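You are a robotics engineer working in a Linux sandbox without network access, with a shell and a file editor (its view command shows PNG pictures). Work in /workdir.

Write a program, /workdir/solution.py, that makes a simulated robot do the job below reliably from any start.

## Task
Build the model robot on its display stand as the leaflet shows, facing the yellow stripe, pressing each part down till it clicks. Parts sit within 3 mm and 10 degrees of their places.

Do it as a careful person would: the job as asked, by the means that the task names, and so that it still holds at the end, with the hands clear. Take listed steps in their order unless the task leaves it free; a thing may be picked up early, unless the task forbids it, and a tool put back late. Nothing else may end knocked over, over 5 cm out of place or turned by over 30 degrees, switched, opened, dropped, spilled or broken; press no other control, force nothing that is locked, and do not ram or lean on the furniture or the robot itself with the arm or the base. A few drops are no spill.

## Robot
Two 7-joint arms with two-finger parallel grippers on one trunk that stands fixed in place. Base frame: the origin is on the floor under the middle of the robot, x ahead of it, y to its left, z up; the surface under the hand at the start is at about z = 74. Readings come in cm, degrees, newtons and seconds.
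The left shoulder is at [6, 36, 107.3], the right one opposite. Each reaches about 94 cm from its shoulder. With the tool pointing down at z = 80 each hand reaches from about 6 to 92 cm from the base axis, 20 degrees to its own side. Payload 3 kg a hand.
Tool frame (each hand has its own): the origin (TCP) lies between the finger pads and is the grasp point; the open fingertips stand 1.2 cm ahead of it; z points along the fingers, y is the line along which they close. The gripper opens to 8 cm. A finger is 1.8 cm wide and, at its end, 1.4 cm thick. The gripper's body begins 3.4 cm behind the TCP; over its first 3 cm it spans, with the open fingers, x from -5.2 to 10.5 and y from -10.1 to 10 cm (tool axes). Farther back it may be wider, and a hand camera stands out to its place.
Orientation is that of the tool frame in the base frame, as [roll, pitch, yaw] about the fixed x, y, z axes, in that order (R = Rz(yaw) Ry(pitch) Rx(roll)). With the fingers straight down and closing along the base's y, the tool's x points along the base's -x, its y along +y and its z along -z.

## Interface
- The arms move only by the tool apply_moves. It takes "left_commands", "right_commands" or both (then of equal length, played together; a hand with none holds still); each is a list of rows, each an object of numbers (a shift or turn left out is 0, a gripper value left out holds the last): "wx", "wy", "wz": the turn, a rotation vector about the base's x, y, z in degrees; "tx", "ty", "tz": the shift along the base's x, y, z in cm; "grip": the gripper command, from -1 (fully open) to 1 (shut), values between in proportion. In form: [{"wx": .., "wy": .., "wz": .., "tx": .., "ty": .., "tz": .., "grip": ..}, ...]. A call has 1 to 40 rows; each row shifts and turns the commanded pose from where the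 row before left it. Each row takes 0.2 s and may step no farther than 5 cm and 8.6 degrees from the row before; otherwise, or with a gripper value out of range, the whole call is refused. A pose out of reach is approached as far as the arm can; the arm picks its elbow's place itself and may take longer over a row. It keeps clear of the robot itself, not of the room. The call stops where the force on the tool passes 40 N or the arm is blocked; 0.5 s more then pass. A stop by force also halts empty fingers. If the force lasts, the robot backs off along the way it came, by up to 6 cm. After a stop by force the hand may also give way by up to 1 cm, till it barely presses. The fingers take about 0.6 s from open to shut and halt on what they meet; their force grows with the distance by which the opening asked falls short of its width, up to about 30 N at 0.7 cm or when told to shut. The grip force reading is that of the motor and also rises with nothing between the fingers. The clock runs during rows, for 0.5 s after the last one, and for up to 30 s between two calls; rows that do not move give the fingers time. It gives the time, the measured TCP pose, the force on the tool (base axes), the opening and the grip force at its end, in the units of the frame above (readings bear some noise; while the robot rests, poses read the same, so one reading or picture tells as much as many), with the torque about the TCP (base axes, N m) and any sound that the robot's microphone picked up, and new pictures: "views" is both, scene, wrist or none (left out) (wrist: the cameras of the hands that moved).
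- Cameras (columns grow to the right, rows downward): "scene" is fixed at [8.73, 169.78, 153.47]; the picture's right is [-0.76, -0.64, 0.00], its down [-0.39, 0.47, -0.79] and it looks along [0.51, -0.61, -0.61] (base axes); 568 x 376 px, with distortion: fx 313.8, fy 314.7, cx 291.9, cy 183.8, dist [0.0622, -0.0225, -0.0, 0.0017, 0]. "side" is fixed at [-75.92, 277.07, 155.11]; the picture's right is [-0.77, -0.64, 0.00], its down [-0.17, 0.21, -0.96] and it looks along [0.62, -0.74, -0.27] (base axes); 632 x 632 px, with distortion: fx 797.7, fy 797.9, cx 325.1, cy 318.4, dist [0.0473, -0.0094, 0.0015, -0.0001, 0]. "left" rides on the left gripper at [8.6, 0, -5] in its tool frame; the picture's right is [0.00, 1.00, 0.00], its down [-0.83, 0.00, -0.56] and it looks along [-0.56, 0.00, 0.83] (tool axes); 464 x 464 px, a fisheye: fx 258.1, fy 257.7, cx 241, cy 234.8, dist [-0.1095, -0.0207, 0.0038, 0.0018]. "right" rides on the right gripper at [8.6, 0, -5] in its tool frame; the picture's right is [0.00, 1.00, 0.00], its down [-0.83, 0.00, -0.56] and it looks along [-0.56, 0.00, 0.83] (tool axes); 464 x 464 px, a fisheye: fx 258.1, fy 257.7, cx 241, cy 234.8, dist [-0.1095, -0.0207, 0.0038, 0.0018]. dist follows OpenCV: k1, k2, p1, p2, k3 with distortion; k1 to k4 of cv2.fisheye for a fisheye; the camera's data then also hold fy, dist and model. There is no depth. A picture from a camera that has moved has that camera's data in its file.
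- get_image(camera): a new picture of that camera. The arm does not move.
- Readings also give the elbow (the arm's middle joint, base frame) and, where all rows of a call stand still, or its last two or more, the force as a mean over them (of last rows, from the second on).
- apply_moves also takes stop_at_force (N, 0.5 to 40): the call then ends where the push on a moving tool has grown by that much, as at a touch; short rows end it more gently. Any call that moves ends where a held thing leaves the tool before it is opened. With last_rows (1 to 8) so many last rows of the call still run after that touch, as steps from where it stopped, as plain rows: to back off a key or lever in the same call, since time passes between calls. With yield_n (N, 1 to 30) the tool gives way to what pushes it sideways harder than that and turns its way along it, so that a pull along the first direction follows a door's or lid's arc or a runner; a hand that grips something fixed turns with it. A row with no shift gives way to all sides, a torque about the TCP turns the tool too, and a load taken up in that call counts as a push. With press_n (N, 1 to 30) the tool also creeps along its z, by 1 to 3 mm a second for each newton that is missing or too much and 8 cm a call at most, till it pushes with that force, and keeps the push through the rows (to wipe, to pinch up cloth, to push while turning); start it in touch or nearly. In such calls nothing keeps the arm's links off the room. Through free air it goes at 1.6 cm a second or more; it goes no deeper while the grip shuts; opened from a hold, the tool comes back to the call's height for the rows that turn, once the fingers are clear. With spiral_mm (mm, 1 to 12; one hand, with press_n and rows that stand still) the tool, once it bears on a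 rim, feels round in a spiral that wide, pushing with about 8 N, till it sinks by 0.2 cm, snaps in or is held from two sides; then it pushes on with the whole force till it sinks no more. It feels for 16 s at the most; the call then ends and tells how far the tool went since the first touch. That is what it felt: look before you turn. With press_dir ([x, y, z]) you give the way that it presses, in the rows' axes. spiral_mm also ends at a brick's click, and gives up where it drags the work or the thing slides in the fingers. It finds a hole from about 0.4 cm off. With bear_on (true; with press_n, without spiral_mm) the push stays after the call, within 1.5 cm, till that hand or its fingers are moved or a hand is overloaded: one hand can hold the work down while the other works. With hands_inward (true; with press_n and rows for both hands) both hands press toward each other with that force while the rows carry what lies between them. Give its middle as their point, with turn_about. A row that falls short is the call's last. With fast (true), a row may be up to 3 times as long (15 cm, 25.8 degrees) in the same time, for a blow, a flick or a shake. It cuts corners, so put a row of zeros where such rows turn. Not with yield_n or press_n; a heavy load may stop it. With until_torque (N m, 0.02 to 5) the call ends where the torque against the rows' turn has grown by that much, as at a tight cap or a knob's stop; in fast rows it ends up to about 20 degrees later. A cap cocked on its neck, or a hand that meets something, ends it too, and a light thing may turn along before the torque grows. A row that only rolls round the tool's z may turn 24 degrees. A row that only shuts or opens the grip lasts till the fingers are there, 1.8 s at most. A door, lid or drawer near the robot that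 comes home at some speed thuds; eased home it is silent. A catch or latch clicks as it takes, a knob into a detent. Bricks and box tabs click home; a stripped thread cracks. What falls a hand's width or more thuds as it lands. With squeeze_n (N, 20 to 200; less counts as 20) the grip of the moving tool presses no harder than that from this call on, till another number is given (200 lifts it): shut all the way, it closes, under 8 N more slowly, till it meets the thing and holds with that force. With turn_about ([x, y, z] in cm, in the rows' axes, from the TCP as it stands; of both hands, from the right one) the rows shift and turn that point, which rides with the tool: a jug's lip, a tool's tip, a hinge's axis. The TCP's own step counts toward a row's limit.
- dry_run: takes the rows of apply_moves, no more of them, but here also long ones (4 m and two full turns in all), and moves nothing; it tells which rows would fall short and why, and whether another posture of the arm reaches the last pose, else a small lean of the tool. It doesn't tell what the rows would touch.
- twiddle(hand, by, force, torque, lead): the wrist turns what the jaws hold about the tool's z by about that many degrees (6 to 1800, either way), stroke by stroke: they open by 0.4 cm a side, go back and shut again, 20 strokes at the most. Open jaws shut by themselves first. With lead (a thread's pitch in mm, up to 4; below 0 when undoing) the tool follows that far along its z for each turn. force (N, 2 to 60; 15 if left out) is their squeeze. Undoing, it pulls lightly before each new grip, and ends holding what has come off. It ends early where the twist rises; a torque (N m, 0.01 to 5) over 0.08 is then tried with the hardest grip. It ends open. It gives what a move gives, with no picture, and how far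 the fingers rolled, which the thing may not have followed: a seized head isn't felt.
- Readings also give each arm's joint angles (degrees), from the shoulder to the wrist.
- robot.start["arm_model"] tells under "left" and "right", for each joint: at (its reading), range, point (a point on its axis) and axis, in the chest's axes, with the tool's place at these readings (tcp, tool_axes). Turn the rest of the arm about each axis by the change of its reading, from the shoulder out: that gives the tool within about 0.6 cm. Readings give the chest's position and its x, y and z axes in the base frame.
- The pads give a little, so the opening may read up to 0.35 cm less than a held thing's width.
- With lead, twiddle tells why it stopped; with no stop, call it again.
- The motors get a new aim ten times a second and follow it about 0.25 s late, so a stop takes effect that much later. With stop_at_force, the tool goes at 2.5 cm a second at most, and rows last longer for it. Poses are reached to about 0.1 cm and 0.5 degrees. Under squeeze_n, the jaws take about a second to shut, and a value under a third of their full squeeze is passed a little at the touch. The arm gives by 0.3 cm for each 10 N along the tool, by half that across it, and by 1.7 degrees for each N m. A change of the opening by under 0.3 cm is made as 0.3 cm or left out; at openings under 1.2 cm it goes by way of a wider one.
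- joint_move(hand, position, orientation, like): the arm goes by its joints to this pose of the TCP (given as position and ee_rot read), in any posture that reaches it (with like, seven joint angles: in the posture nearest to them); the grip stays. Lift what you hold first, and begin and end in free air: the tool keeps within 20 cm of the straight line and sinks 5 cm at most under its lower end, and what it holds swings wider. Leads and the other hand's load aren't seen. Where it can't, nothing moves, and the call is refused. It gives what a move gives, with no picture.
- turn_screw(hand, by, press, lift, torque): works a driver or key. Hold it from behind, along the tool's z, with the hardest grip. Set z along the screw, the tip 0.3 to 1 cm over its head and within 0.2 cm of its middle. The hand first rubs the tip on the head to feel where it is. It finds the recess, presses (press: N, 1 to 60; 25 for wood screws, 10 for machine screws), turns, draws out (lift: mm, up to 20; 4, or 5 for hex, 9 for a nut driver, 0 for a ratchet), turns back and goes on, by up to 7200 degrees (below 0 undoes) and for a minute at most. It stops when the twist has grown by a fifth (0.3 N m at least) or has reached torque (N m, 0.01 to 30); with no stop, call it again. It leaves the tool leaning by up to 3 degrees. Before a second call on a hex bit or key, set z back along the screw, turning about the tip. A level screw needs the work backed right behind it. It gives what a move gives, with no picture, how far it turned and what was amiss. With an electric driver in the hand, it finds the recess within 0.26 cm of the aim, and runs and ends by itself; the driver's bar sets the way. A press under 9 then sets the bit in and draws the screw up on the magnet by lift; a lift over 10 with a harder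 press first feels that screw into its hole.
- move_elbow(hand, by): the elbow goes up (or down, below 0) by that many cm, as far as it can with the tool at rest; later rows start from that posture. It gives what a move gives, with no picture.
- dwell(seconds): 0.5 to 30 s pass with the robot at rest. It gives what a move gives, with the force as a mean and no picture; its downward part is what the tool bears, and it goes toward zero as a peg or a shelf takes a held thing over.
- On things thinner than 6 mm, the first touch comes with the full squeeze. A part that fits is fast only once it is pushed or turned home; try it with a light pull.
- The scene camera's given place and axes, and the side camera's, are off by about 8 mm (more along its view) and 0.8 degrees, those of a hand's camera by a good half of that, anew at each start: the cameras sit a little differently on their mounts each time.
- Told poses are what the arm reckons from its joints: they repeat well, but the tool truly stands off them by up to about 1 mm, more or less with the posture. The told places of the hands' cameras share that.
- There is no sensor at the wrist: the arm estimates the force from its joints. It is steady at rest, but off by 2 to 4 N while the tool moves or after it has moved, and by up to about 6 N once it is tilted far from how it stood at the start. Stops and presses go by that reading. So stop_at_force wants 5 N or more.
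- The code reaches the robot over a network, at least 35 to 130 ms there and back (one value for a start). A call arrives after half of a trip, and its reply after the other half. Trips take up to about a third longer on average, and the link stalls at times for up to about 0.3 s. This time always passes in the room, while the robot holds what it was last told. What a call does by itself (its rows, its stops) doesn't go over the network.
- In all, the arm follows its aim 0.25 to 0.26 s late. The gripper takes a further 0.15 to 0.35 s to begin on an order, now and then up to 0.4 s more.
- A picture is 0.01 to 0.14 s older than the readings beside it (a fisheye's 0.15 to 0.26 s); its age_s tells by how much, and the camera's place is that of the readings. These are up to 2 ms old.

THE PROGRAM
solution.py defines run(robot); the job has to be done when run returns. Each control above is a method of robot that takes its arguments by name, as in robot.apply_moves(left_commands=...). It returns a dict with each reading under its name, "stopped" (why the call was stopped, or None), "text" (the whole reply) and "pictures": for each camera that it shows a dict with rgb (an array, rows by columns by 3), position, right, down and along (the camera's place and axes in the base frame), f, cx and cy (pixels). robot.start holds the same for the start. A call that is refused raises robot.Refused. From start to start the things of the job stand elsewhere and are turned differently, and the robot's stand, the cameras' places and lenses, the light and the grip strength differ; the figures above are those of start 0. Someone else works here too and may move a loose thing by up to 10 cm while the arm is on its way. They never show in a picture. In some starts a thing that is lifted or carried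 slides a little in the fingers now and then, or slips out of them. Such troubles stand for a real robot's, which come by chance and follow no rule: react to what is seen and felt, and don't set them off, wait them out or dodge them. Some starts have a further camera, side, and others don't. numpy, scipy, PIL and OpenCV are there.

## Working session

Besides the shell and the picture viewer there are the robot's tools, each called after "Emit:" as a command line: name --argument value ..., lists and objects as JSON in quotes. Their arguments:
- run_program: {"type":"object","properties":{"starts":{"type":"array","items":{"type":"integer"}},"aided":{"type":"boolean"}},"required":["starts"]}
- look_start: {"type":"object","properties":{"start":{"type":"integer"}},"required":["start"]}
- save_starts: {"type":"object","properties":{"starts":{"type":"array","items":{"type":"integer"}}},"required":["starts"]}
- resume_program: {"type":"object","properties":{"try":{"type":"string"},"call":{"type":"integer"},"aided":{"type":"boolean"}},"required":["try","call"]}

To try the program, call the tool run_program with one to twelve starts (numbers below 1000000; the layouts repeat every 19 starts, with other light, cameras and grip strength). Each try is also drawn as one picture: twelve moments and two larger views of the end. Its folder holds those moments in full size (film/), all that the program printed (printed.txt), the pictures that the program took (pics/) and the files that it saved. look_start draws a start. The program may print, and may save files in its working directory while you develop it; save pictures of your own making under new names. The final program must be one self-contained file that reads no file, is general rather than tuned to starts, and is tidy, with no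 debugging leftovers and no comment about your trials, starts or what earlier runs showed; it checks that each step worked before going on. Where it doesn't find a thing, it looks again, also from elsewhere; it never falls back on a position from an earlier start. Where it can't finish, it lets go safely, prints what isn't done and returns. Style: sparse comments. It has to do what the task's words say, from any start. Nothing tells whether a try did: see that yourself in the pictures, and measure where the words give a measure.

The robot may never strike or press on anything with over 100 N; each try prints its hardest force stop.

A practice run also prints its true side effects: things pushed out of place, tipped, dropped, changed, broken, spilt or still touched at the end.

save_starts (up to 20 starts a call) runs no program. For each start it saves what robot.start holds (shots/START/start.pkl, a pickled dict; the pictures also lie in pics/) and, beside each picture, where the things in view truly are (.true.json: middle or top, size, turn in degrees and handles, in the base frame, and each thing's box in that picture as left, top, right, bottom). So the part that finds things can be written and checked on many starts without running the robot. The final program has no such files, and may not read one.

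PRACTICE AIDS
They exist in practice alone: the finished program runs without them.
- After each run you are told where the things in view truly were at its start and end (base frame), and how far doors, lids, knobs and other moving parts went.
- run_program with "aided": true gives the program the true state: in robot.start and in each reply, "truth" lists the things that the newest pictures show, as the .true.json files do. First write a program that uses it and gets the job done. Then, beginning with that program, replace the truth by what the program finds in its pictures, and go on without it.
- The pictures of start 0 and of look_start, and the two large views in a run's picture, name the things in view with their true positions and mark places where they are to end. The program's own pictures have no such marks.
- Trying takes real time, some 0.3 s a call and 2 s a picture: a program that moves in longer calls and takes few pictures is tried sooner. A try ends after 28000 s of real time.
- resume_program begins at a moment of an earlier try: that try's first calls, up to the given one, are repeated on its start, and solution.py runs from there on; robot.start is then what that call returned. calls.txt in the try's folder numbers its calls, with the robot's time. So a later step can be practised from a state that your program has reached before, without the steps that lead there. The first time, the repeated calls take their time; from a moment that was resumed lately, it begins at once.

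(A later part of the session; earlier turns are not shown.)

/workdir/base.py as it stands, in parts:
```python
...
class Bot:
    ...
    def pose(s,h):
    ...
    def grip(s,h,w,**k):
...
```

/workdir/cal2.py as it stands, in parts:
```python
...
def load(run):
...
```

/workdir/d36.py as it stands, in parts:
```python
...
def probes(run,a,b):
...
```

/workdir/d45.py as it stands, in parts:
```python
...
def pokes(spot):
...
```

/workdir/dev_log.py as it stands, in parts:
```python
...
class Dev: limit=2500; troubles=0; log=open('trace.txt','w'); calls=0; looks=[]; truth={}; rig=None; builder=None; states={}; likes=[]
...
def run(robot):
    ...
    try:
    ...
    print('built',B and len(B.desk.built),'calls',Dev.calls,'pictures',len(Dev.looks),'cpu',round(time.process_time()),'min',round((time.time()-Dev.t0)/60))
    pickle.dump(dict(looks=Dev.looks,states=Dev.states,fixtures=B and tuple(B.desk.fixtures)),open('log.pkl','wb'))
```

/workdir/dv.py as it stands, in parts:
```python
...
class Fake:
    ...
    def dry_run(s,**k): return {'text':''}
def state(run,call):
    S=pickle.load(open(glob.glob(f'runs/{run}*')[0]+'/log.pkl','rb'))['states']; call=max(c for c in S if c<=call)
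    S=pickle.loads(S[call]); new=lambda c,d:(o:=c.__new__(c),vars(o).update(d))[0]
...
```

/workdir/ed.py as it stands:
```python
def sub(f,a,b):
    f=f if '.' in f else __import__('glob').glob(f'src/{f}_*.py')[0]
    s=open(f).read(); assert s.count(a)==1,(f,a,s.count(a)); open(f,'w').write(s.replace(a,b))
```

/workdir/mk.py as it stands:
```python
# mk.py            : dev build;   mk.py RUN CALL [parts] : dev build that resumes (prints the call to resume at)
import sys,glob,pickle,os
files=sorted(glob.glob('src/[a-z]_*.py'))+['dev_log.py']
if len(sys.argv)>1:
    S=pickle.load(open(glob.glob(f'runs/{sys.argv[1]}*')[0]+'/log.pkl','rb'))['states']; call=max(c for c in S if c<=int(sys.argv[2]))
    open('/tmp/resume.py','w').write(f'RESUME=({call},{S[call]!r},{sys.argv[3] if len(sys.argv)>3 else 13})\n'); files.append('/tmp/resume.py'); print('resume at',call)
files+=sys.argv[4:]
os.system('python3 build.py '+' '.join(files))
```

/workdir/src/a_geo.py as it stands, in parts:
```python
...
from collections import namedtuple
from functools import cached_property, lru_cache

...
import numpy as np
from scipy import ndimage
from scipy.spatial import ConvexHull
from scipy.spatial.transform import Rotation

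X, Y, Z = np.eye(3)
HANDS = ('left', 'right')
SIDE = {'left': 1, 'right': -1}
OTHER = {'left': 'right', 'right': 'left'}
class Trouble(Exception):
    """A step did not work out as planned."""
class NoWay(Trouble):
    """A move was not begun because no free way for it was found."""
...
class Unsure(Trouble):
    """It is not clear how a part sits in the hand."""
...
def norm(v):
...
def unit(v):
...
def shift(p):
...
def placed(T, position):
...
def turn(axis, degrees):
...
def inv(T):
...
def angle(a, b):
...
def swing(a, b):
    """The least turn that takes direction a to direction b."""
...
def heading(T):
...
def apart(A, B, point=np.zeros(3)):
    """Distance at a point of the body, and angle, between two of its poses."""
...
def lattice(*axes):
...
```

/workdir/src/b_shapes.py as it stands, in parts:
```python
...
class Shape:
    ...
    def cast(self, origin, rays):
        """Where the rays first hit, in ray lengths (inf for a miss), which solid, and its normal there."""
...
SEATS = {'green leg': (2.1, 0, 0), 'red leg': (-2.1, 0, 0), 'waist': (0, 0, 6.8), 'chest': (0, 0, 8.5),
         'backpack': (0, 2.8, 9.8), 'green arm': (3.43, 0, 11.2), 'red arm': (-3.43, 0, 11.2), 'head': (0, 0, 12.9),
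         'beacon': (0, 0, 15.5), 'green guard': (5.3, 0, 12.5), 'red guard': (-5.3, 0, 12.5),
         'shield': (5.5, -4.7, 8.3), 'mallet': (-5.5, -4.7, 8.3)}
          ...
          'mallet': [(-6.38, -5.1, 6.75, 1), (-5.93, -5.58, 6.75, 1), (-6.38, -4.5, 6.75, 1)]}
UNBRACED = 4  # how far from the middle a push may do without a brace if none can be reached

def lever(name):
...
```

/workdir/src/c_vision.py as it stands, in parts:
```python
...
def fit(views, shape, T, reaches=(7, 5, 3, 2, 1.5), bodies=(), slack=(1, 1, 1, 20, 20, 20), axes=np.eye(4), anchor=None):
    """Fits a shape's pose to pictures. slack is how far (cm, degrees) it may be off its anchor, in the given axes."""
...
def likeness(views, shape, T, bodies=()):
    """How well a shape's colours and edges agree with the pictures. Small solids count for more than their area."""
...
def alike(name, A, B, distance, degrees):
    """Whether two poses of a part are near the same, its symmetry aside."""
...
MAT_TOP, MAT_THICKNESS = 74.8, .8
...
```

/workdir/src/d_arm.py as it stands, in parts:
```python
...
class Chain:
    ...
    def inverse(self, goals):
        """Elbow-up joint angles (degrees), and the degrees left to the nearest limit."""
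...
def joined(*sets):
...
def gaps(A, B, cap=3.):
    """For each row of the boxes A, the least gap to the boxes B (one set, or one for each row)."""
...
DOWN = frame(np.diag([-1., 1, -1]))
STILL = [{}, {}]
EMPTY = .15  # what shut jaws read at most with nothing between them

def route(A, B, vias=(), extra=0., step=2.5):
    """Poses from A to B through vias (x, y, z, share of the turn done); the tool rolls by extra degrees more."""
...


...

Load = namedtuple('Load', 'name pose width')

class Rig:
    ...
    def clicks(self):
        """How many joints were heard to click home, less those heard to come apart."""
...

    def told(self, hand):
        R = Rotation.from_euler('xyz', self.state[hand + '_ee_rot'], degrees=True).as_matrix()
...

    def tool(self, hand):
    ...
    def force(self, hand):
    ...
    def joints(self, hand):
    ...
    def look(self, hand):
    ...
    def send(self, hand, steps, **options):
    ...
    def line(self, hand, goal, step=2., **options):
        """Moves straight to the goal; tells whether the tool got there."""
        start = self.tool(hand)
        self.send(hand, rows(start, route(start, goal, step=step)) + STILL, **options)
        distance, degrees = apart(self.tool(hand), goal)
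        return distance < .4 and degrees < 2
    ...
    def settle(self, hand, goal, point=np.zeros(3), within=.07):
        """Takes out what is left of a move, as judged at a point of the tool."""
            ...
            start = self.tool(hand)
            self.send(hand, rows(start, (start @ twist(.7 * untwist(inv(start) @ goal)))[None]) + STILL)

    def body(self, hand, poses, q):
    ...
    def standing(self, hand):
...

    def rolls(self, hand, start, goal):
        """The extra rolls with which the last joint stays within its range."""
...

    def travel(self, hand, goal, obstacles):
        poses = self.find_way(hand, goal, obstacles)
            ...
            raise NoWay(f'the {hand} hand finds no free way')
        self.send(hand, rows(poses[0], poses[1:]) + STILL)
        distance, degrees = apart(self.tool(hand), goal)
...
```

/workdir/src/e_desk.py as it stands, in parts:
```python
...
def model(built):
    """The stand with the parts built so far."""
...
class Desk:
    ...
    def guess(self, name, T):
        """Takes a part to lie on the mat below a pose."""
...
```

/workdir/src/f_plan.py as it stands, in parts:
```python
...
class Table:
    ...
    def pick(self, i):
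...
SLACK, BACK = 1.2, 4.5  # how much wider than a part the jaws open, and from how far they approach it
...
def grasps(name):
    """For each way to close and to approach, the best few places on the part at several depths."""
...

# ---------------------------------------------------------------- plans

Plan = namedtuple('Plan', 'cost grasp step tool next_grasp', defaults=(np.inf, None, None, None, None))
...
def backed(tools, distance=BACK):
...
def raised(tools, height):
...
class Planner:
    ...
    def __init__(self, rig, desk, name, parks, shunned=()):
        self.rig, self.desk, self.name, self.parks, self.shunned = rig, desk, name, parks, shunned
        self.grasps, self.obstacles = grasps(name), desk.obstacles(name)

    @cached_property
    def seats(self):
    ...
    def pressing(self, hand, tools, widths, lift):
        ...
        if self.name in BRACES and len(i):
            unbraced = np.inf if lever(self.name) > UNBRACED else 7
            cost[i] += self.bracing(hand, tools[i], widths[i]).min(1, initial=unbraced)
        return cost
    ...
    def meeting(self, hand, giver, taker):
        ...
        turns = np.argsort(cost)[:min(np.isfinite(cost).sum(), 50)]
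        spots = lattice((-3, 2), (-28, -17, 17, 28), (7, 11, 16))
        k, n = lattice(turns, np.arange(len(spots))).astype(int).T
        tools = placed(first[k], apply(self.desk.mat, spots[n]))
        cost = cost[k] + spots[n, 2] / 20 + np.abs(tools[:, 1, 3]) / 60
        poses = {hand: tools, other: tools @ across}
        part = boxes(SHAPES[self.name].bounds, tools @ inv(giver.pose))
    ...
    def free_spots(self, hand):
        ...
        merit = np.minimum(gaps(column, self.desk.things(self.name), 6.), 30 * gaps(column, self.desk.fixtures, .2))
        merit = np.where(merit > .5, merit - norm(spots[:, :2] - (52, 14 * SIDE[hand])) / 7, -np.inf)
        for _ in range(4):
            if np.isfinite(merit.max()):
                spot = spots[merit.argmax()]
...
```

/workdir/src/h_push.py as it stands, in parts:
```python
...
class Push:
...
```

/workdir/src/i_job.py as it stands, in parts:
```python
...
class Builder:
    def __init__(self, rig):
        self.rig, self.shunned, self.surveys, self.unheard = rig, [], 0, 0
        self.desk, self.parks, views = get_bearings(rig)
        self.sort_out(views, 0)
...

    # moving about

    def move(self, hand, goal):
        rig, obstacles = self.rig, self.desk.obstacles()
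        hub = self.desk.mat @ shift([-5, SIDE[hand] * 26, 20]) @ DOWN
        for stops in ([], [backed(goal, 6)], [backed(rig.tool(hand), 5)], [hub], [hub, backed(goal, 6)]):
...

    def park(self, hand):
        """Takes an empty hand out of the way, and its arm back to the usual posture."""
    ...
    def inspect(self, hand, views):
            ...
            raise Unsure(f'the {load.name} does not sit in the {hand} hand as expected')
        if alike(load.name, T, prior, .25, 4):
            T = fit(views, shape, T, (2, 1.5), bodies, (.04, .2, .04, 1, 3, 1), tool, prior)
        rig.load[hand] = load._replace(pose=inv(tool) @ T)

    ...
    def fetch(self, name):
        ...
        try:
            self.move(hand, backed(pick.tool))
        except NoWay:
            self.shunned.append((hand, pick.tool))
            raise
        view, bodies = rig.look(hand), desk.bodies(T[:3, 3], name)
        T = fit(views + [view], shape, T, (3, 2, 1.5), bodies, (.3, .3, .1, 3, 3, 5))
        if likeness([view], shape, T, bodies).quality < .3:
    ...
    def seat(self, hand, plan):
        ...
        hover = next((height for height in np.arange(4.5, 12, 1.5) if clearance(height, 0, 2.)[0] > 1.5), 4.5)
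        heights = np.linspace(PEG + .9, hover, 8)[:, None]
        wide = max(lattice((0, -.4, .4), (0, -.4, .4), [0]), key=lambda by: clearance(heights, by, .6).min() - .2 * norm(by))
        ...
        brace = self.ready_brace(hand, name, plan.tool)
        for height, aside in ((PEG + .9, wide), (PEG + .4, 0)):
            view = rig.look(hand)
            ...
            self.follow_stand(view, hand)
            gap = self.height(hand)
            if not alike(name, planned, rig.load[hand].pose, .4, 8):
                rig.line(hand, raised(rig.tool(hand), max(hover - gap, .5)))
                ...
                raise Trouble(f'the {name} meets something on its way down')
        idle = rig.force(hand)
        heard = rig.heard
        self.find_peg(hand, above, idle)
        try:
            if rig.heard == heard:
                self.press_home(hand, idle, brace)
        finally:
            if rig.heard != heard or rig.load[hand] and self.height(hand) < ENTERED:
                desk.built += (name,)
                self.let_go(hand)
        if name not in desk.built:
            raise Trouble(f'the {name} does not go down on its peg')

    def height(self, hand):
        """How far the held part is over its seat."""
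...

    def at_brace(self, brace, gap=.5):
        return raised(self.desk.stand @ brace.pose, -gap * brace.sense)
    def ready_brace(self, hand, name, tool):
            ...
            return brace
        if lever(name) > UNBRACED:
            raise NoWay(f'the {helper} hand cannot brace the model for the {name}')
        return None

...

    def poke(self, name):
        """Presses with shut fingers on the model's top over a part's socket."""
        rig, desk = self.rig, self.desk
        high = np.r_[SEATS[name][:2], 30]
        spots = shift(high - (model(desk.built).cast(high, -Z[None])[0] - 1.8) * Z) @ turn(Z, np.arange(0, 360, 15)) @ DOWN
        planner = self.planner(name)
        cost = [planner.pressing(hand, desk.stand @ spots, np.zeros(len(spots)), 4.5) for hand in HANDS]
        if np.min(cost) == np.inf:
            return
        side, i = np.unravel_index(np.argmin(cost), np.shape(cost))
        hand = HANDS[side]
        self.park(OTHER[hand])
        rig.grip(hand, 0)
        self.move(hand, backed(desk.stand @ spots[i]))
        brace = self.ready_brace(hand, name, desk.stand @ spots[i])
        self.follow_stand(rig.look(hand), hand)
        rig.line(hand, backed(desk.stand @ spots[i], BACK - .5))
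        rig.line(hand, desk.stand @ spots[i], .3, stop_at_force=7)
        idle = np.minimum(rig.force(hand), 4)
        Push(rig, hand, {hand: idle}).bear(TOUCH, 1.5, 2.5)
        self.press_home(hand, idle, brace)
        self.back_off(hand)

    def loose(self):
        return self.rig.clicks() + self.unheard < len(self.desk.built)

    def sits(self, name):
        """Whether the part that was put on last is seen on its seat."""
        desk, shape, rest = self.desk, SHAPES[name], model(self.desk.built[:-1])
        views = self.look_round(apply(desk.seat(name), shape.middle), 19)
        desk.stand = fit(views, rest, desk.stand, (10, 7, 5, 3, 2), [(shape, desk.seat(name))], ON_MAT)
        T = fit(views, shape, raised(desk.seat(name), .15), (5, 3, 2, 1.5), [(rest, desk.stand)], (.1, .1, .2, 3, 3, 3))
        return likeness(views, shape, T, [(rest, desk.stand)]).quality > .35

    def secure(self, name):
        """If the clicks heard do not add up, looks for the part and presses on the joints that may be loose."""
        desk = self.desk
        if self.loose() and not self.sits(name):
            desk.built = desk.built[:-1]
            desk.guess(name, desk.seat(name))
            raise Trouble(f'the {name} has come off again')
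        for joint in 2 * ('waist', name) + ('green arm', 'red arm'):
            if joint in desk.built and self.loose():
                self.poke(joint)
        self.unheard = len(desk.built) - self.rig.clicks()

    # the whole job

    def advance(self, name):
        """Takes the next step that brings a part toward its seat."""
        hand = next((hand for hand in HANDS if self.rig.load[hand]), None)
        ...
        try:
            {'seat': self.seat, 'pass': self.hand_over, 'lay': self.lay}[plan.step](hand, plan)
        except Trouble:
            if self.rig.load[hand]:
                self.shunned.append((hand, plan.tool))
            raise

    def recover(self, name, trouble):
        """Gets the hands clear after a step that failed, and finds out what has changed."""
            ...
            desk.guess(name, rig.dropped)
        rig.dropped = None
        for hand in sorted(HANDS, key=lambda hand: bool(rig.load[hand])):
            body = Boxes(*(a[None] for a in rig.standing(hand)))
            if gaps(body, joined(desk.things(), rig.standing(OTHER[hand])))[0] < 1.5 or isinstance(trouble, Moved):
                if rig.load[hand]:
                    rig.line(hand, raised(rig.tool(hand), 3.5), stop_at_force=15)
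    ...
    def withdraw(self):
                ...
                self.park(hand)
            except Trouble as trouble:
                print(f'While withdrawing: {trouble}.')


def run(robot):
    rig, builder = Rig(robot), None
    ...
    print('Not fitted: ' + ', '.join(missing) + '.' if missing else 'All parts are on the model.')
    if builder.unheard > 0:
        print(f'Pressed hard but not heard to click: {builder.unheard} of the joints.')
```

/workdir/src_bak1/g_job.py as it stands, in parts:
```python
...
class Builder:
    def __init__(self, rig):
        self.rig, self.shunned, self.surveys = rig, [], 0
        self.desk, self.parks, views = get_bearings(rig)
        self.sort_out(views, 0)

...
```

```bash
cd /workdir && export OMP_NUM_THREADS=1 && python3 - <<'E'
from ed import sub
sub('b',"'shield': (5.5, -4.7, 8.3), 'mallet': (-5.5, -4.7, 8.3)}","'mallet': (-5.5, -4.7, 8.3), 'shield': (5.5, -4.7, 8.3)}")
sub('h','''PEG, ENTERED = .7, .585  # a peg's height, and the height under which a part has got onto it
TOUCH, FULL = 4.5, 32  # the newtons of a touch and of a full push
PROBES = [np.zeros(3)] + [apply(turn(Z, degrees), radius * X) for radius, first in ((.11, 0), (.19, 30), (.22, 0))
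                          for degrees in range(first, 360, 60)]
''','''PEG, SUNK = .7, .45  # a peg's height, and the height under which a part is surely on it
SNUG = ('head', 'backpack')  # these sink only a little under a light push
TOUCH, FULL = 4.5, 32  # the newtons of a touch and of a full push


def next_probe(touches):
    """Where the peg most likely is, after touches that missed it. Near misses go a little deeper than others."""
    spots = lattice(*[np.arange(-16, 17) * .02] * 2, [0.])
    odds = (1 + (norm(spots) / .2) ** 2) ** -3
    if len(touches):
        off = np.abs(spots[:, None, :2] - touches[:, :2]).max(2)
        levels = touches[:, 2] - np.interp(off, (.04, .17), (0, .09))
        misfit = (levels - np.median(levels, 1, keepdims=True)) / .05
        odds *= (np.interp(off, (.03, .08), (.1, 1)) / (1 + misfit ** 2) ** 1.5).prod(1)
    return spots[ndimage.gaussian_filter(odds.reshape(33, 33), 1.5).argmax()]
''')
E
cat > d50.py <<'E'
from dv import *
for part,run,seq in pickle.load(open('/tmp/probes.pkl','rb')):
    T=np.array([s[1:4] for s in seq if s[0]<5])
    if len(T)>3: print(part,run[-2:],'last',(T[-1]*100).round(),' '.join('%d,%d'%tuple((next_probe(T[:k])[:2]*100).round()) for k in range(1,len(T))))
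E
python3 d50.py; python3 d43.py 020
```

```text
head 48 last [  2. -12.  59.] 0,-4 0,-4 -2,-6 -2,-8 -2,-8 0,-10 0,-10 0,-12 0,-12 0,-12 2,-12
shield 48 last [-5.  1. 12.] -4,-2 4,-8 -10,0 -10,0
backpack 50 last [ 11. -20.  93.] -6,0 2,-8 -10,6 -10,8 -12,16 -12,16 -12,16 0,22 4,20 4,20 4,20 4,20 4,20 4,20 4,20 4,20 4,20 4,20
green arm 50 last [-10.  -3.   8.] -4,-4 2,-8 -12,0 -12,-2
head 50 last [-7. -6. 65.] -4,-2 -6,0 -6,0 -4,-4 -4,-4
head 51 last [ 14. -15.  78.] -6,-2 0,-8 -10,2 -2,-10 2,-10 6,10 4,10 2,10 2,10 2,10 2,10 2,10 2,10 2,10 2,10 2,10 2,10 2,10
head 51 last [ 11. -13.  78.] 0,-4 0,-4 -2,-4 0,-4 4,-2 6,14 6,14 4,14 4,14 4,14 4,14 4,14 4,14 4,14 4,14 4,14 4,14 4,14
head 52 last [ -4. -10.  61.] 0,-4 0,-4 2,-4 0,-4 0,-6 0,-6
green guard 52 last [-17.  -2.  23.] -2,-4 6,-6 4,-8 4,-8
head 53 last [  6. -13.  69.] 0,-4 2,-6 0,-6 -2,-8 -4,-8 -2,-10 -4,-12 -4,-12 -2,-10 -2,-10 -2,-10 -2,-8 -4,-8 -4,-8 -4,-8 -4,-8 -4,-8 -4,-8
head 53 last [-8. -0. 57.] 6,0 2,-6 2,-6 2,-6 -2,-8
red guard 53 last [23. -5. 25.] 4,-2 6,4 6,4 6,4 -4,-14 8,4 8,4 18,-4 18,-4 18,-2 8,4 18,-2
shield 53 last [-9.  1. 12.] 6,-2 -4,-6 -4,-6 -12,0
red guard 55 last [27.  4. 21.] 0,-6 0,-6 0,-12 0,-12 0,-12 12,-12 2,12 22,2 22,2 22,2 22,2 22,2 22,0
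shield 55 last [-8.  2. 16.] 6,2 -2,8 0,-10 -10,0
head 56 last [-6. -5. 54.] 4,2 -2,6 2,-10 2,-10 0,-8
head 57 last [-5. 13. 62.] 0,-4 -4,0 -4,0
beacon 57 last [-19.  -3.  48.] 8,0 -2,8 -4,8 -6,8 -4,8 -4,8 -6,8 -14,10 -14,10 -16,10
shield 57 last [-12.  -1.  15.] 0,6 0,6 -2,6 -10,0
GREEN LEG    12 lrrlrllllrll entered [0.01 0.04 0.14] [0.02 0.03 0.03] home [0.02 0.04 0.02] [0.04 0.02 0.03]
RED LEG      12 rrrrrrrlrrrr entered [-0.01  0.06  0.17] [0.03 0.02 0.03] home [-0.03  0.05  0.04] [0.02 0.02 0.02]
WAIST        12 lrllrllllllr entered [0.02 0.02 0.16] [0.03 0.03 0.01] home [0.02 0.02 0.04] [0.02 0.04 0.02]
CHEST        12 llllllrlllll entered [0.02 0.03 0.16] [0.03 0.04 0.02] home [0.04 0.04 0.04] [0.04 0.03 0.02]
BACKPACK     11 rrrrrrrrrrr entered [-0.    0.06  0.49] [0.02 0.03 0.04] home [0.   0.1  0.08] [0.03 0.08 0.03]
GREEN ARM    11 rrrrrrrrrrr entered [-0.04  0.04  0.11] [0.02 0.04 0.05] home [-0.06  0.05 -0.02] [0.02 0.03 0.06]
RED ARM      11 llrrlllllll entered [0.08 0.02 0.14] [0.06 0.03 0.03] home [0.07 0.03 0.02] [0.09 0.03 0.03]
HEAD         11 lrrrrrrlllr entered [-0.01  0.05  0.53] [0.05 0.09 0.04] home [-0.01  0.06  0.13] [0.03 0.09 0.04]
BEACON       11 llrrrlrrrrr entered [-0.01 -0.    0.17] [0.06 0.05 0.09] home [-0.02  0.02  0.03] [0.06 0.04 0.06]
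GREEN GUARD  11 rrrrlrrrrrr entered [-0.06  0.02  0.22] [0.05 0.03 0.03] home [-0.06  0.04  0.11] [0.06 0.03 0.06]
RED GUARD    11 lllllrlllll entered [0.07 0.04 0.22] [0.09 0.04 0.02] home [0.1  0.06 0.12] [0.09 0.03 0.06]
SHIELD       5 lllll entered [-0.08  0.    0.13] [0.03 0.01 0.02] home [-0.    0.11  0.15] [0.05 0.02 0.06]
MALLET       6 lrllrr entered [0.04 0.03 0.12] [0.04 0.02 0.02] home [0.04 0.12 0.13] [0.09 0.05 0.02]
```

```bash
cd /workdir && export OMP_NUM_THREADS=1 && python3 - <<'E'
from ed import sub
import re
sub('a','''from scipy import ndimage
from scipy.spatial import ConvexHull
from scipy.spatial.transform import Rotation
''','''from scipy import ndimage, sparse
from scipy.sparse.csgraph import dijkstra
from scipy.spatial import ConvexHull, cKDTree
from scipy.spatial.transform import Rotation, Slerp
''')
s=open('src/d_arm.py').read()
a=s.index('def route('); b=s.index("Load = namedtuple")
s=s[:a]+'''def route(A, B, extra=0., step=np.inf):
    """Poses on the straight way from A to B; the tool rolls by extra degrees more than it must."""
    tilt = swing(A[:3, 2], B[:3, 2])
    roll = heading(inv(tilt @ A) @ B) + extra
    tilt = untwist(tilt)[3:]
    share = np.linspace(0, 1, int(max(apart(A, B)[0] / step, (np.degrees(norm(tilt)) + abs(roll)) / 8)) + 2)
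    poses = frame(Rotation.from_rotvec(np.outer(share, tilt)).as_matrix()) @ A @ turn(Z, share * roll)
    return placed(poses, np.linspace(A[:3, 3], B[:3, 3], len(share)))


def rows(poses):
    spin = Rotation.from_matrix(poses[1:, :3, :3] @ poses[:-1, :3, :3].transpose(0, 2, 1)).as_rotvec(degrees=True)
    steps = np.hstack([np.diff(poses[:, :3, 3], axis=0), spin])
    return [dict(zip(('tx', 'ty', 'tz', 'wx', 'wy', 'wz'), map(float, step))) for step in steps]


def fall_risk(mat, points):
    """The rough chance that a part which falls from these points ends off the desk, at the leaflet or on the stand."""
    x, y, z = apply(inv(mat), points).T
    distances = np.maximum([x + 15, 14 - x, np.hypot(x - 3.5, y) - 7], 0)
    return (1, .4, .1) @ np.exp(-distances / (1 + .35 * np.abs(z)))


class Roadmap:
    """Ways between two tool poses along a given run of turns. A node is a place and an index into the turns.

    free tells for tool poses whether they can be taken, toll what a centimetre of the way costs there.
    """

    def __init__(self, turns, free, toll):
        self.turns, self.free, self.toll = turns, free, toll
        self.turning = Slerp(np.arange(len(turns)), Rotation.from_matrix(turns[:, :3, :3]))
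        self.ends = np.c_[turns[[0, -1], :3, 3], [0, len(turns) - 1]]

    def poses(self, nodes):
        return frame(self.turning(np.clip(nodes[:, 3], *self.ends[:, 3])).as_matrix(), nodes[:, :3])

    def leg(self, a, b):
        return self.poses(np.linspace(a, b, int(max(norm((b - a)[:3]) / 2.5, abs(b[3] - a[3]))) + 2))

    def price(self, nodes):
        return sum(norm(b - a) * self.toll(self.leg(a, b)).mean() for a, b in zip(nodes, nodes[1:]))

    def nodes(self):
        """The two ends, then the free ones of the nodes on rays from them and on a lattice round them."""
        low, high = self.ends.min(0) - (15, 12, 0, 0), self.ends.max(0) + (12, 15, 0, 0)
        found = [lattice(np.arange(low[0], high[0], 5), np.arange(low[1], high[1], 6), MAT_TOP + np.array([4, 7, 11, 16, 21, 26, 31]),
                         np.linspace(0, high[3], int(high[3] / 5) + 2))]
        for end, back in zip(self.ends, -self.turns[[0, -1], :3, 2]):
            found += [end + np.outer((3, 6, 10), [*unit(ray), 0]) for ray in (back, back + Z, Z, X, -X, Y, -Y)]
        found = np.vstack(found)
        return np.vstack([self.ends, found[self.free(self.poses(found))]])

    def search(self):
        """The nodes of the cheapest free way, or None. Only the legs of promising ways are checked."""
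        nodes, checked = self.nodes(), set()
        tolls = self.toll(self.poses(nodes))
        i, j = cKDTree(nodes).query_pairs(8.2, output_type='ndarray').T
        graph = sparse.csr_matrix(((norm(nodes[i] - nodes[j]) + .1) * (tolls[i] + tolls[j]), (i, j)), (len(nodes),) * 2)
        for _ in range(60):
            distance, onward = dijkstra(graph, False, 1, True)
            if distance[0] > 1e8:
                break
            path = [0]
            while path[-1] != 1:
                path.append(onward[path[-1]])
            legs = {leg: self.leg(*nodes[list(leg)]) for leg in map(tuple, np.sort([path[:-1], path[1:]], 0).T) if leg not in checked}
            verdicts = iter(self.free(np.concatenate([*legs.values()])) if legs else ())
            blocked = [leg for leg, poses in legs.items() if not all([next(verdicts) for _ in poses])]
            if not blocked:
                return nodes[path]
            checked.update(legs)
            for leg in blocked:
                graph[leg] = 1e9
        return None

    def way(self, careful):
        """The poses of a free way, or None. Only a careful one is weighed against the straight way."""
        straight = self.leg(*self.ends)
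        fallback = straight if self.free(straight).all() else None
        nodes = self.search() if careful or fallback is None else None
        if nodes is None:
            return fallback
        legs = []
        while len(nodes) > 1:
            k = next((k for k in range(len(nodes) - 1, 1, -1) if self.price(nodes[[0, k]]) < 1.1 * self.price(nodes[:k + 1])
                      and self.free(self.leg(nodes[0], nodes[k])).all()), 1)
            legs, nodes = legs + [self.leg(nodes[0], nodes[k])], nodes[k:]
        return np.concatenate(legs)


'''+s[b:]
a=s.index('    def rolls('); b=s.index("    def travel(")
s=s[:a]+'''    def turnings(self, hand, start, goal):
        """Runs of turns that keep the last joint within its range: at once, or by way of pointing straight down."""
        chain = self.chain[hand]
        upright = placed(DOWN, (start[:3, 3] + goal[:3, 3]) / 2)
        for stops in ([start, goal], [start, upright, goal]):
            for extras in itertools.product((0, -360, 360), repeat=len(stops) - 1):
                turns = np.concatenate([route(*leg) for leg in zip(stops, stops[1:], extras)])
                last = np.unwrap(np.r_[self.joints(hand)[6], chain.inverse(turns)[0][:, 6]], period=360)
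                if chain.low[6] < np.radians(last[-1]) < chain.high[6] and np.ptp(last) < 360:
                    yield turns

    def reaches(self, hand, poses):
        few = poses[np.unique(np.linspace(0, len(poses) - 1, 41).astype(int))]
        try:
            return 'short' not in self.robot.dry_run(**{hand + '_commands': rows(few)})['text']
        except self.robot.Refused:
            return False

    def find_way(self, hand, goal, obstacles):
        """Poses up to the goal that keep well clear of things, save near the two ends; or None."""
        ends, chain, load = np.array([self.tool(hand), goal]), self.chain[hand], self.load[hand]
        obstacles = joined(obstacles, self.standing(OTHER[hand]))
        tight = gaps(self.body(hand, ends, chain.inverse(ends)[0]), obstacles, 2.)

        def free(poses):
            q, room = chain.inverse(poses)
            away = norm(poses[:, None, :3, 3] - ends[:, :3, 3])
            wanted = np.minimum((tight + away / 5).min(1), 1.8) - .1
            return (gaps(self.body(hand, poses, q), obstacles, 2.) > wanted) & ((room >= 0) | (away[:, 0] < 3))

        def toll(poses):
            return 1 + 40 * fall_risk(self.mat, poses[:, :3, 3]) if load else np.ones(len(poses))

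        for turns in self.turnings(hand, *ends):
            poses = Roadmap(turns, free, toll).way(careful=bool(load))
            if poses is not None and self.reaches(hand, poses):
                return poses
        return None

'''+s[b:]
open('src/d_arm.py','w').write(s)
sub('d','STILL = [{}, {}]','STILL = [{}] * 3')
sub('d','''        start = self.tool(hand)
        self.send(hand, rows(start, route(start, goal, step=step)) + STILL, **options)
''','''        self.send(hand, rows(route(self.tool(hand), goal, step=step)) + STILL, **options)
''')
sub('d','''            self.send(hand, rows(start, (start @ twist(.7 * untwist(inv(start) @ goal)))[None]) + STILL)''','''            self.line(hand, start @ twist(.7 * untwist(inv(start) @ goal)))''')
sub('d','rows(poses[0], poses[1:]) + STILL','rows(poses) + STILL')
s=open('src/i_job.py').read()
a=s.index("        rig, obstacles = self.rig, self.desk.obstacles()\n        hub"); b=s.index("    def park(")
s=s[:a]+"        self.rig.travel(hand, goal, self.desk.obstacles())\n\n"+s[b:]
open('src/i_job.py','w').write(s)
E
cat > d51.py <<'E'
from dv import *
run=sys.argv[1]
S=pickle.load(open(glob.glob(f'runs/{run}*')[0]+'/log.pkl','rb'))
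pickle.dump(S['states'],open(glob.glob(f'runs/{run}*')[0]+'/states.pkl','wb'))
E
for r in 019_start38 019_start40 019_start41 019_start42 019_start43 020_start59 018_start26; do python3 d51.py $r; done
python3 - <<'E'
from ed import sub
sub('dv.py',"S=pickle.load(open(glob.glob(f'runs/{run}*')[0]+'/log.pkl','rb'))['states']; call","S=states(run); call")
sub('dv.py',"def state(run,call):","def states(run): return pickle.load(open(glob.glob(f'runs/{run}*')[0]+'/states.pkl','rb'))\ndef state(run,call):")
sub('mk.py',"'/log.pkl','rb'))['states']","'/states.pkl','rb'))")
sub('dev_log.py',"    pickle.dump(dict(looks=Dev.looks,states=Dev.states,","    pickle.dump(Dev.states,open('states.pkl','wb'))\n    pickle.dump(dict(looks=Dev.looks,")
E
cat > d52.py <<'E'
from dv import *
run=sys.argv[1]
for call in list(states(run))[:int(sys.argv[2])]:
    B=state(run,call); rig=B.rig; h=next((h for h in HANDS if rig.load[h]),None)
    if not h: continue
    n=rig.load[h].name; t=time.time(); plan=B.planner(n).from_hand(h); t1=time.time()
    if not plan.step: continue
    goal=raised(plan.tool,{'seat':4.5,'pass':0,'lay':3}[plan.step])
    W=rig.find_way(h,goal,B.desk.obstacles()); t2=time.time()
    if W is None: print(call,n,plan.step,'NONE',f'{t2-t1:.1f}s'); continue
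    P=apply(inv(B.desk.mat),W[:,:3,3]); k=np.r_[0,np.flatnonzero(np.abs(np.diff(W,axis=0)).sum((1,2))<1e-9),len(W)-1]
    R=np.array([list(r.values()) for r in rows(W)])
    print(call,n,h[0],plan.step,f'{t1-t:.0f}+{t2-t1:.1f}s rows {len(W)} risk {fall_risk(B.desk.mat,W[:,:3,3]).mean():.2f} max {norm(R[:,:3]).max():.1f} {norm(R[:,3:]).max():.1f}',' '.join('%d,%d,%d'%tuple(p.round()) for p in P[k]))
E
python3 d52.py 020_start59 30 & python3 d52.py 019_start40 24 > /tmp/o2; wait; cat /tmp/o2
```

```text
65 green leg r pass 1+0.6s rows 32 risk 0.06 max 2.4 5.0 3,-26,5 2,-20,11 -3,-8,7 -3,16,7 -3,17,11
82 green leg l seat 0+0.3s rows 11 risk 0.14 max 2.3 4.4 -3,20,13 3,-2,10
127 red leg l pass 1+0.2s rows 16 risk 0.05 max 0.4 5.8 -1,18,5 -3,17,11
145 red leg r seat 0+0.6s rows 33 risk 0.12 max 0.9 6.3 -3,14,12 2,14,11 3,2,10
196 waist l seat 1+0.8s rows 45 risk 0.04 max 2.3 7.5 -7,26,5 -2,24,4 -2,24,4 -2,18,4 -2,6,11 4,0,15
240 chest l seat 1+0.2s rows 16 risk 0.15 max 2.1 6.0 5,15,6 3,12,11 3,6,16 3,0,18
290 backpack l pass 1+0.7s rows 39 risk 0.09 max 2.5 6.1 -9,40,5 1,31,4 -9,-5,7 -9,-11,7 -9,-17,7 -3,-17,11
66 green leg r pass 1+0.6s rows 32 risk 0.07 max 2.3 5.1 3,-26,5 2,-20,11 -3,-8,7 -3,10,7 -3,17,11
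85 green leg l seat 0+0.3s rows 11 risk 0.14 max 2.3 4.5 -3,20,13 3,-2,10
148 red leg l pass 1+0.4s rows 22 risk 0.12 max 2.4 5.8 -4,12,5 -4,-5,11 -3,-17,11
165 red leg r seat 0+0.8s rows 33 risk 0.17 max 1.1 6.1 -3,-20,12 -3,4,11 4,2,13
213 waist l seat 1+0.8s rows 45 risk 0.04 max 2.3 7.4 -7,26,5 -2,24,4 -2,24,4 -2,18,4 -2,6,11 4,0,15
217 waist l seat 0+0.1s rows 3 risk 0.23 max 0.0 0.8 4,0,15 4,0,15
263 chest l seat 1+0.2s rows 16 risk 0.15 max 2.1 6.0 5,15,6 3,12,11 3,6,16 3,0,18
311 backpack l pass 1+0.7s rows 41 risk 0.10 max 2.3 6.1 -9,40,5 -4,37,4 -4,7,7 -9,-5,7 -9,-11,7 -9,-17,7 -3,-17,11
346 backpack r pass 0+0.3s rows 31 risk 0.03 max 0.2 5.9 -3,-22,5 -3,-17,7
364 backpack l seat 0+0.4s rows 23 risk 0.22 max 2.2 5.2 -4,-15,8 6,-15,16 6,-3,21 6,0,19
540 backpack l seat 0+0.1s rows 3 risk 0.31 max 0.2 0.1 6,0,19 6,0,19
737 backpack l seat 0+0.1s rows 3 risk 0.31 max 0.1 0.1 6,0,19 6,0,19
928 backpack l lay 1+0.3s rows 16 risk 0.21 max 2.4 5.4 6,0,19 8,6,21 -7,21,6
951 backpack l seat 0+0.3s rows 16 risk 0.21 max 2.4 5.4 -7,21,6 8,6,21 6,0,18
1121 backpack l seat 0+0.1s rows 3 risk 0.30 max 0.2 0.3 6,0,18 6,0,18
1295 backpack l seat 0+0.1s rows 3 risk 0.30 max 0.1 0.1 6,0,18 7,0,18
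```

```bash
cd /workdir && export OMP_NUM_THREADS=1 && python3 - <<'E'
from ed import sub
sub('f','''        self.grasps, self.obstacles = grasps(name), desk.obstacles(name)
''','''        self.grasps, self.obstacles = grasps(name), desk.obstacles(name)
        self.place = next((rig.part(hand) for hand in HANDS if rig.load[hand]), desk.parts.get(name, desk.stand))[:3, 3]
''')
sub('f','''            unbraced = np.inf if lever(self.name) > UNBRACED else 7
''','''            unbraced = np.inf if lever(self.name) > UNBRACED and self.name in self.desk.built else 7
''')
sub('f','''        spots = lattice((-3, 2), (-28, -17, 17, 28), (7, 11, 16))
''','''        spots = apply(self.desk.mat, lattice((-3, 2), (-28, -17, 17, 28), (6, 8, 11, 16)))
''')
sub('f','''        tools = placed(first[k], apply(self.desk.mat, spots[n]))
        cost = cost[k] + spots[n, 2] / 20 + np.abs(tools[:, 1, 3]) / 60
''','''        tools = placed(first[k], spots[n])
        cost = cost[k] + (6 * fall_risk(self.desk.mat, spots) + (np.abs(spots[:, 1]) + norm(spots - self.place)) / 60)[n]
''')
sub('f','''merit - norm(spots[:, :2] - (52, 14 * SIDE[hand])) / 7, -np.inf)
''','''merit - norm(spots[:, :2] - (52, 14 * SIDE[hand])) / 7, -np.inf)
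        merit -= norm(spots - self.place) / 20
''')
sub('f','''# ---------------------------------------------------------------- plans
''','''def pokes(name, built):
    """The poses in which shut fingers are just over the model's top above a part's socket."""
    high = np.r_[SEATS[name][:2], 30]
    yaw, pitch, roll = lattice(np.arange(0, 360, 15), (-15, 0, 10, 25, 40), np.arange(-30, 31, 15)).T
    tools = turn(Z, yaw) @ turn(Y, pitch) @ turn(X, roll) @ DOWN
    edge = -np.sign(tools[:, 2, :3].round(2)) * (.9, 1.4, 1.2)
    return shift(high - (model(built).cast(high, -Z[None])[0] - .6) * Z) @ tools @ shift(-edge)


# ---------------------------------------------------------------- plans
''')
sub('b',"UNBRACED = 4  # how far from the middle a push may do without a brace if none can be reached","UNBRACED = 4  # how far from the middle a push may do without a brace")

sub('i','''        self.rig, self.shunned, self.surveys, self.unheard = rig, [], 0, 0
''','''        self.rig, self.shunned, self.surveys = rig, [], 0
        self.silent, self.unheard = [], 0  # the parts that have yet to click, and how many joints never did
''')
sub('i','''        if alike(load.name, T, prior, .25, 4):
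            T = fit(views, shape, T, (2, 1.5), bodies, (.04, .2, .04, 1, 3, 1), tool, prior)
''','''        near = alike(load.name, T, prior, .25, 4)
        unmoved = fit(views, shape, T if near else prior, (2, 1.5), bodies, (.04, .2, .04, 1, 3, 1), tool, prior)
        if near or likeness(views, shape, unmoved, bodies).quality > max(quality - .1, .5):
            T = unmoved
''')
sub('i','''        idle = rig.force(hand)
        heard = rig.heard
        self.find_peg(hand, above, idle)
        try:
            if rig.heard == heard:
                self.press_home(hand, idle, brace)
        finally:
            if rig.heard != heard or rig.load[hand] and self.height(hand) < ENTERED:
                desk.built += (name,)
                self.let_go(hand)
''','''        idle, heard = rig.force(hand), rig.heard
        self.find_peg(hand, above, idle)
        try:
            if rig.heard == heard and (brace or lever(name) < UNBRACED):
                self.press_home(hand, idle, brace)
        finally:
            if rig.heard != heard or name not in SNUG or rig.load[hand] and self.off_seat(hand)[2] < SUNK:
                desk.built += (name,)
                self.silent += [] if rig.snapped(heard) else [name]
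                self.let_go(hand)
''')
s=open('src/i_job.py').read()
a=s.index("    def height(self"); b=s.index("    def at_brace(")
s=s[:a]+'''    def off_seat(self, hand):
        return apply(inv(self.desk.seat(self.rig.load[hand].name)), self.rig.part(hand)[:3, 3])

    def find_peg(self, hand, above, idle):
        """Feels about over the peg with light touches till the held part sinks onto it."""
        rig, (name, pose, _) = self.rig, self.rig.load[hand]
        firm, touches, top = 50 / max(lever(name), 4.5), np.zeros((0, 3)), PEG
        for _ in range(20):
            rig.settle(hand, above(top + .22, next_probe(touches)), pose[:3, 3], .045)
            push = Push(rig, hand, {hand: idle})
            push.bear(TOUCH, PEG + .5, .35 * firm)
            if .07 < top - self.off_seat(hand)[2] < .44:
                push.bear(.8 * firm, PEG + .5, .35 * firm)
            touches = np.vstack([touches, self.off_seat(hand)])
            height = touches[-1, 2]
            if -.25 < height < top - (.16 if name in SNUG else .33) and rig.heard == push.heard:
                return
            push.ease()
            if rig.snapped(push.heard):
                return
            if height < 0 or rig.heard != push.heard:
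                break
            top = np.clip(np.median(touches[:, 2]), PEG, PEG + .25)
        raise Trouble(f'the {name} does not find its peg')

'''+s[b:]
a=s.index("    def poke(self"); b=s.index("    def sits(")
s=s[:a]+'''    def poke(self, name):
        """Presses with shut fingers on the model's top over a part's socket."""
        rig, desk, planner = self.rig, self.desk, self.planner(name)
        spots = pokes(name, desk.built)
        cost = [planner.pressing(hand, desk.stand @ spots, np.full(len(spots), -SLACK), 4.5) for hand in HANDS]
        cost = cost + np.sqrt(angle(spots[:, :3, 2], -Z)) / 2
        side, i = np.unravel_index(cost.argmin(), cost.shape)
        hand, tool = HANDS[side], desk.stand @ spots[i]
        if cost[side, i] == np.inf:
            return
        self.park(OTHER[hand])
        rig.grip(hand, 0)
        with self.trying(hand, tool):
            self.move(hand, backed(tool))
            brace = self.ready_brace(hand, name, tool)
            if not brace and lever(name) > UNBRACED:
                raise NoWay(f'the model cannot be braced for the {name}')
            self.follow_stand(rig.look(hand), hand)
            rig.line(hand, backed(desk.stand @ spots[i], BACK - .5))
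            rig.line(hand, desk.stand @ spots[i], .3, stop_at_force=7)
            idle, heard = np.minimum(rig.force(hand), 4), rig.heard
            Push(rig, hand, {hand: idle}).bear(TOUCH, 1.5, 2.5)
            self.press_home(hand, idle, brace)
        if rig.snapped(heard) and name in self.silent:
            self.silent.remove(name)
        self.back_off(hand)

    def sprung(self):
        """How many joints have come apart, going by what was heard."""
        return len(self.desk.built) - len(self.silent) - self.unheard - self.rig.clicks()

    def mend(self):
        for joint in ('waist', 'waist', 'green arm', 'red arm', 'waist'):
            if joint in self.desk.built and self.sprung() > 0:
                self.poke(joint)

'''+s[b:]
a=s.index("    def secure(self"); b=s.index("    # the whole job")
s=s[:a]+'''    def secure(self, name):
        """If the clicks heard do not add up, looks for the part and presses on the joints that may be loose."""
        desk = self.desk
        if (name in self.silent or self.sprung() > 0) and not self.sits(name):
            desk.built, self.silent = desk.built[:-1], [part for part in self.silent if part != name]
            desk.guess(name, desk.seat(name))
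            raise Trouble(f'the {name} has come off again')
        self.mend()
        for part in 2 * self.silent:
            if part in self.silent:
                self.poke(part)
                self.mend()
        self.silent = [part for part in self.silent if lever(part) > UNBRACED]
        self.unheard += self.sprung()

'''+s[b:]
open('src/i_job.py','w').write(s)
sub('i','''            gap = self.height(hand)
''','''            gap = self.off_seat(hand)[2]
''')
sub('i','''        if lever(name) > UNBRACED:
            raise NoWay(f'the {helper} hand cannot brace the model for the {name}')
        return None''','''        return None''')
sub('i','''        try:
            self.move(hand, backed(pick.tool))
        except NoWay:
            self.shunned.append((hand, pick.tool))
            raise
''','''        with self.trying(hand, pick.tool):
            self.move(hand, backed(pick.tool))
''')
sub('i','''    # moving about
''','''    @contextmanager
    def trying(self, hand, tool):
        """Makes later plans shun a tool pose at which a step fails."""
        try:
            yield
        except Trouble:
            self.shunned.append((hand, tool))
            raise

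    # moving about
''')
sub('i','''        try:
            {'seat': self.seat, 'pass': self.hand_over, 'lay': self.lay}[plan.step](hand, plan)
        except Trouble:
            if self.rig.load[hand]:
                self.shunned.append((hand, plan.tool))
            raise
''','''        with self.trying(hand, plan.tool):
            {'seat': self.seat, 'pass': self.hand_over, 'lay': self.lay}[plan.step](hand, plan)
''')
sub('i','''        except Trouble:
            self.shunned.append((hand, tool))
            raise
''','''        except Trouble as trouble:
            if self.rig.dropped is None and not isinstance(trouble, Moved):
                self.shunned.append((hand, tool))
            raise
''')
sub('a','from functools','from contextlib import contextmanager\nfrom functools')
sub('d','''    def told(self, hand):''','''    def snapped(self, since):
        return 'snap' in self.heard[len(since):]

    def told(self, hand):''')
sub('h',"PEG, SUNK = .7, .45  # a peg's height, and the height under which a part is surely on it","PEG, SUNK = .78, .45  # how far over its seat a part rests on top of the peg, and when it is surely on the peg")
sub('i','np.linspace(PEG + .9, hover, 8)','np.linspace(PEG + .8, hover, 8)')
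sub('i','((PEG + .9, wide), (PEG + .4, 0))','((PEG + .8, wide), (PEG + .35, 0))')
sub('i','''        rig.dropped = None
        for hand in sorted(HANDS, key=lambda hand: bool(rig.load[hand])):
''','''        rig.dropped = None
        for hand in sorted(HANDS, key=lambda hand: bool(rig.load[hand])):
            if rig.load[hand]:
                rig.grip(hand, 0)
''')
sub('i','''    if builder.unheard > 0:
        print(f'Pressed hard but not heard to click: {builder.unheard} of the joints.')''','''    if rig.clicks() < len(builder.desk.built):
        print(f'Not heard to click home: {len(builder.desk.built) - rig.clicks()} of the joints.')''')
E
grep -n "left the tool" -B6 -A12 runs/020_start60/trace.txt | cut -c1-170; grep -n "height(" src/*.py dev_log.py
```

```text
2-[49] GREEN LEG t 77 cpu 28
3-[56]   search [15, 16] green leg missing [] best 0.98 off {'green leg': 0.1} 1s
4-[64]   seized right close y [ 0.96 -0.62  0.84] [-0.9 -0.  -0.5] w 4.76 4.8 like [0.88]
5-[66]    inspect right [18] socket [-0.03  0.07  0.  ] rot [ 0.3 -0.5 -0. ] [0.77]
6-[66]   plan right pass 6.8 tilt 30 1s
7-[66]   hand_over
8:[68]    STOP stopped in row 12 (right hand): the held thing left the tool; the commanded pose is now the measured one
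9-[68]  TROUBLE the right hand did not arrive []
10-[68]   plan right pass 6.8 tilt 30 1s
11-[68]   hand_over
12-[70]  TROUBLE the green leg slipped out of the right hand []
13-[79]   search [19, 20] green leg missing ['green leg'] best 0 off {} 1s
14-[79]   search [19, 20] green leg missing ['green leg'] best 0.3 off {} 1s
15-[79]   survey
16-[101]   search [21, 22, 23, 24, 25, 26] 13 missing [] best 1.22 off {} 13s
17-[108]   search [27, 28] green leg missing [] best 0.98 off {'green leg': 0.1} 1s
18-[114]    STOP stopped in row 10 (right hand): the force on the tool changed by as much as was asked; the commanded pose now 
19-[115]  TROUBLE the right hand did not get hold of the green leg [-0.12, 0.08, 0.94]
20-[122]   search [30, 31] green leg missing [] best 0.94 off {'green leg': 0.1} 1s
```

```bash
cd /workdir && export OMP_NUM_THREADS=1 && python3 - <<'E'
from ed import sub
sub('i','''            if rig.load[hand]:
                rig.grip(hand, 0)
            body =''','''            body =''')
sub('d','''            if self.state['stopped']:
                break
''','''            if self.load[hand] and 'held thing' in (self.state['stopped'] or ''):
                self.call('apply_moves', **{hand + '_commands': [{'grip': 1}]})
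                raise Unsure(f'what the {hand} hand holds has come loose')
            if self.state['stopped']:
                break
''')
E
grep -H "TROUBLE\|pop" runs/020*/trace.txt | grep -v "heard:" | sed 's/runs.020_start//; s/.trace.txt//' | cut -c1-130; sed -n 20,32p runs/020_start60/trace.txt | cut -c1-150
```

```text
48:[426]  TROUBLE the red arm is no longer where it was [0.07, 0.1, -0.61]
49:[845]  TROUBLE the shield slipped out of the left hand []
49:[882]  TROUBLE no grasp reaches the shield [0.42, 0.36, 0.5]
49:[889]  TROUBLE no grasp reaches the shield [0.4, 0.43, 0.19]
49:[910]  TROUBLE the right hand did not get hold of the shield [0.57, 0.49, 0.77]
49:[917]  TROUBLE no grasp reaches the shield [0.26, 0.4, 0.37]
49:[931]  TROUBLE no grasp reaches the shield [0.48, 0.29, 0.43]
49:[945]  TROUBLE no grasp reaches the shield [0.47, 0.42, 0.42]
49:[984]  TROUBLE no grasp reaches the shield [0.27, 0.39, 0.29]
49:[1023]  TROUBLE no grasp reaches the shield [0.39, 0.54, 0.5]
49:[1037]  TROUBLE no grasp reaches the shield [0.55, 0.32, 0.39]
49:[1051]  TROUBLE no grasp reaches the shield [0.38, 0.31, 0.45]
50:[120]  TROUBLE the red leg slipped out of the right hand []
50:[460]  TROUBLE the backpack does not find its peg [0.97]
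50:[682]    bear 32 at [ 0.02 -0.01  0.02] F [-3. -1. 19.]  snap, pop n 8
50:[904]    bear 32 at [-0.08  0.12  0.07] F [-4. -1. 16.]  snap, pop n 9
50:[1149]  TROUBLE the shield slipped out of the right hand []
50:[1302]  TROUBLE the shield could not be fitted (None) []
51:[538]    bear 32 at [-0.16  0.06 -0.05] F [-4. -1. 20.]  snap, pop n 10
51:[772]  TROUBLE the head does not find its peg [0.71]
51:[954]  TROUBLE the head does not find its peg [0.73]
51:[1235]  TROUBLE the shield slipped out of the right hand []
53:[676]  TROUBLE the head does not find its peg [0.91]
53:[808]  TROUBLE the green guard is no longer where it was [0.39, 0.66, -0.61]
53:[1160]    bear 32 at [0.   0.07 0.25] F [-4.  2. 17.]  snap, pop n 9
54:[749]    bear 32 at [0.02 0.06 0.07] F [-3.  1. 19.]  snap, pop n 11
54:[860]  TROUBLE the shield slipped out of the right hand [-0.06, 0.4, 1.07]
54:[879]  TROUBLE the shield slipped out of the right hand []
54:[922]  TROUBLE the shield slipped out of the right hand []
54:[947]  TROUBLE the shield slipped out of the right hand []
54:[986]  TROUBLE the shield slipped out of the right hand []
54:[1091]  TROUBLE the shield could not be fitted (None) [1.01]
55:[702]    bear 32 at [0.08 0.06 0.06] F [-2. -4. 18.]  snap, pop n 13
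56:[688]    bear 32 at [-0.05  0.05  0.04] F [-2. -0. 15.]  snap, pop n 9
57:[424]  TROUBLE the right hand did not arrive []
57:[872]    bear 32 at [0.09 0.08 0.08] F [-2. -0. 20.]  snap, pop n 10
59:[292]  TROUBLE the backpack slipped out of the left hand []
59:[461]  TROUBLE the backpack could not be fitted (the left hand finds no place to look from) [0.36, 0.42, 0.42]
60:[68]  TROUBLE the right hand did not arrive []
60:[70]  TROUBLE the green leg slipped out of the right hand []
60:[115]  TROUBLE the right hand did not get hold of the green leg [-0.12, 0.08, 0.94]
60:[1187]  TROUBLE the shield could not be fitted (None) []
[122]   search [30, 31] green leg missing [] best 0.94 off {'green leg': 0.1} 1s
[130]   seized right close z [ 1.41 -2.94  0.68] [-0.9 -0.5  0. ] w 1.36 1.12 like [0.83]
[132]    inspect right [33] socket [0.   0.05 0.  ] rot [-0.5 -0.5  0.1] [0.99]
[132]   plan right pass 8.1 tilt 60 1s
[132]   hand_over
[135]    inspect right [34] socket [-0.04  0.02 -0.04] rot [-0.1 -1.4 -0.3] [1.12]
[140]    inspect right [35, 36] socket [-0.    0.02  0.02] rot [-0.1  1.1  0.3] [0.89]
[144]   seized left close y [-0.23  0.1   6.67] [ 0.3  0.  -1. ] w 1.94 1.92 like [0.89]
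[148]    inspect left [37, 38] socket [ 0.03  0.02 -0.02] rot [-0.1  0.3 -0.1] [0.89]
[151]    reposture right 56 -> 5
[151]   plan left seat 2.0 tilt 15 0s
[154]    inspect left [39] socket [ 0.05  0.02 -0.06] rot [0.1 1.2 0.1] [0.94]
[154]    stand [-0.01  0.01  0.07] [1.01] pin [-0.    0.02 -0.01]
```

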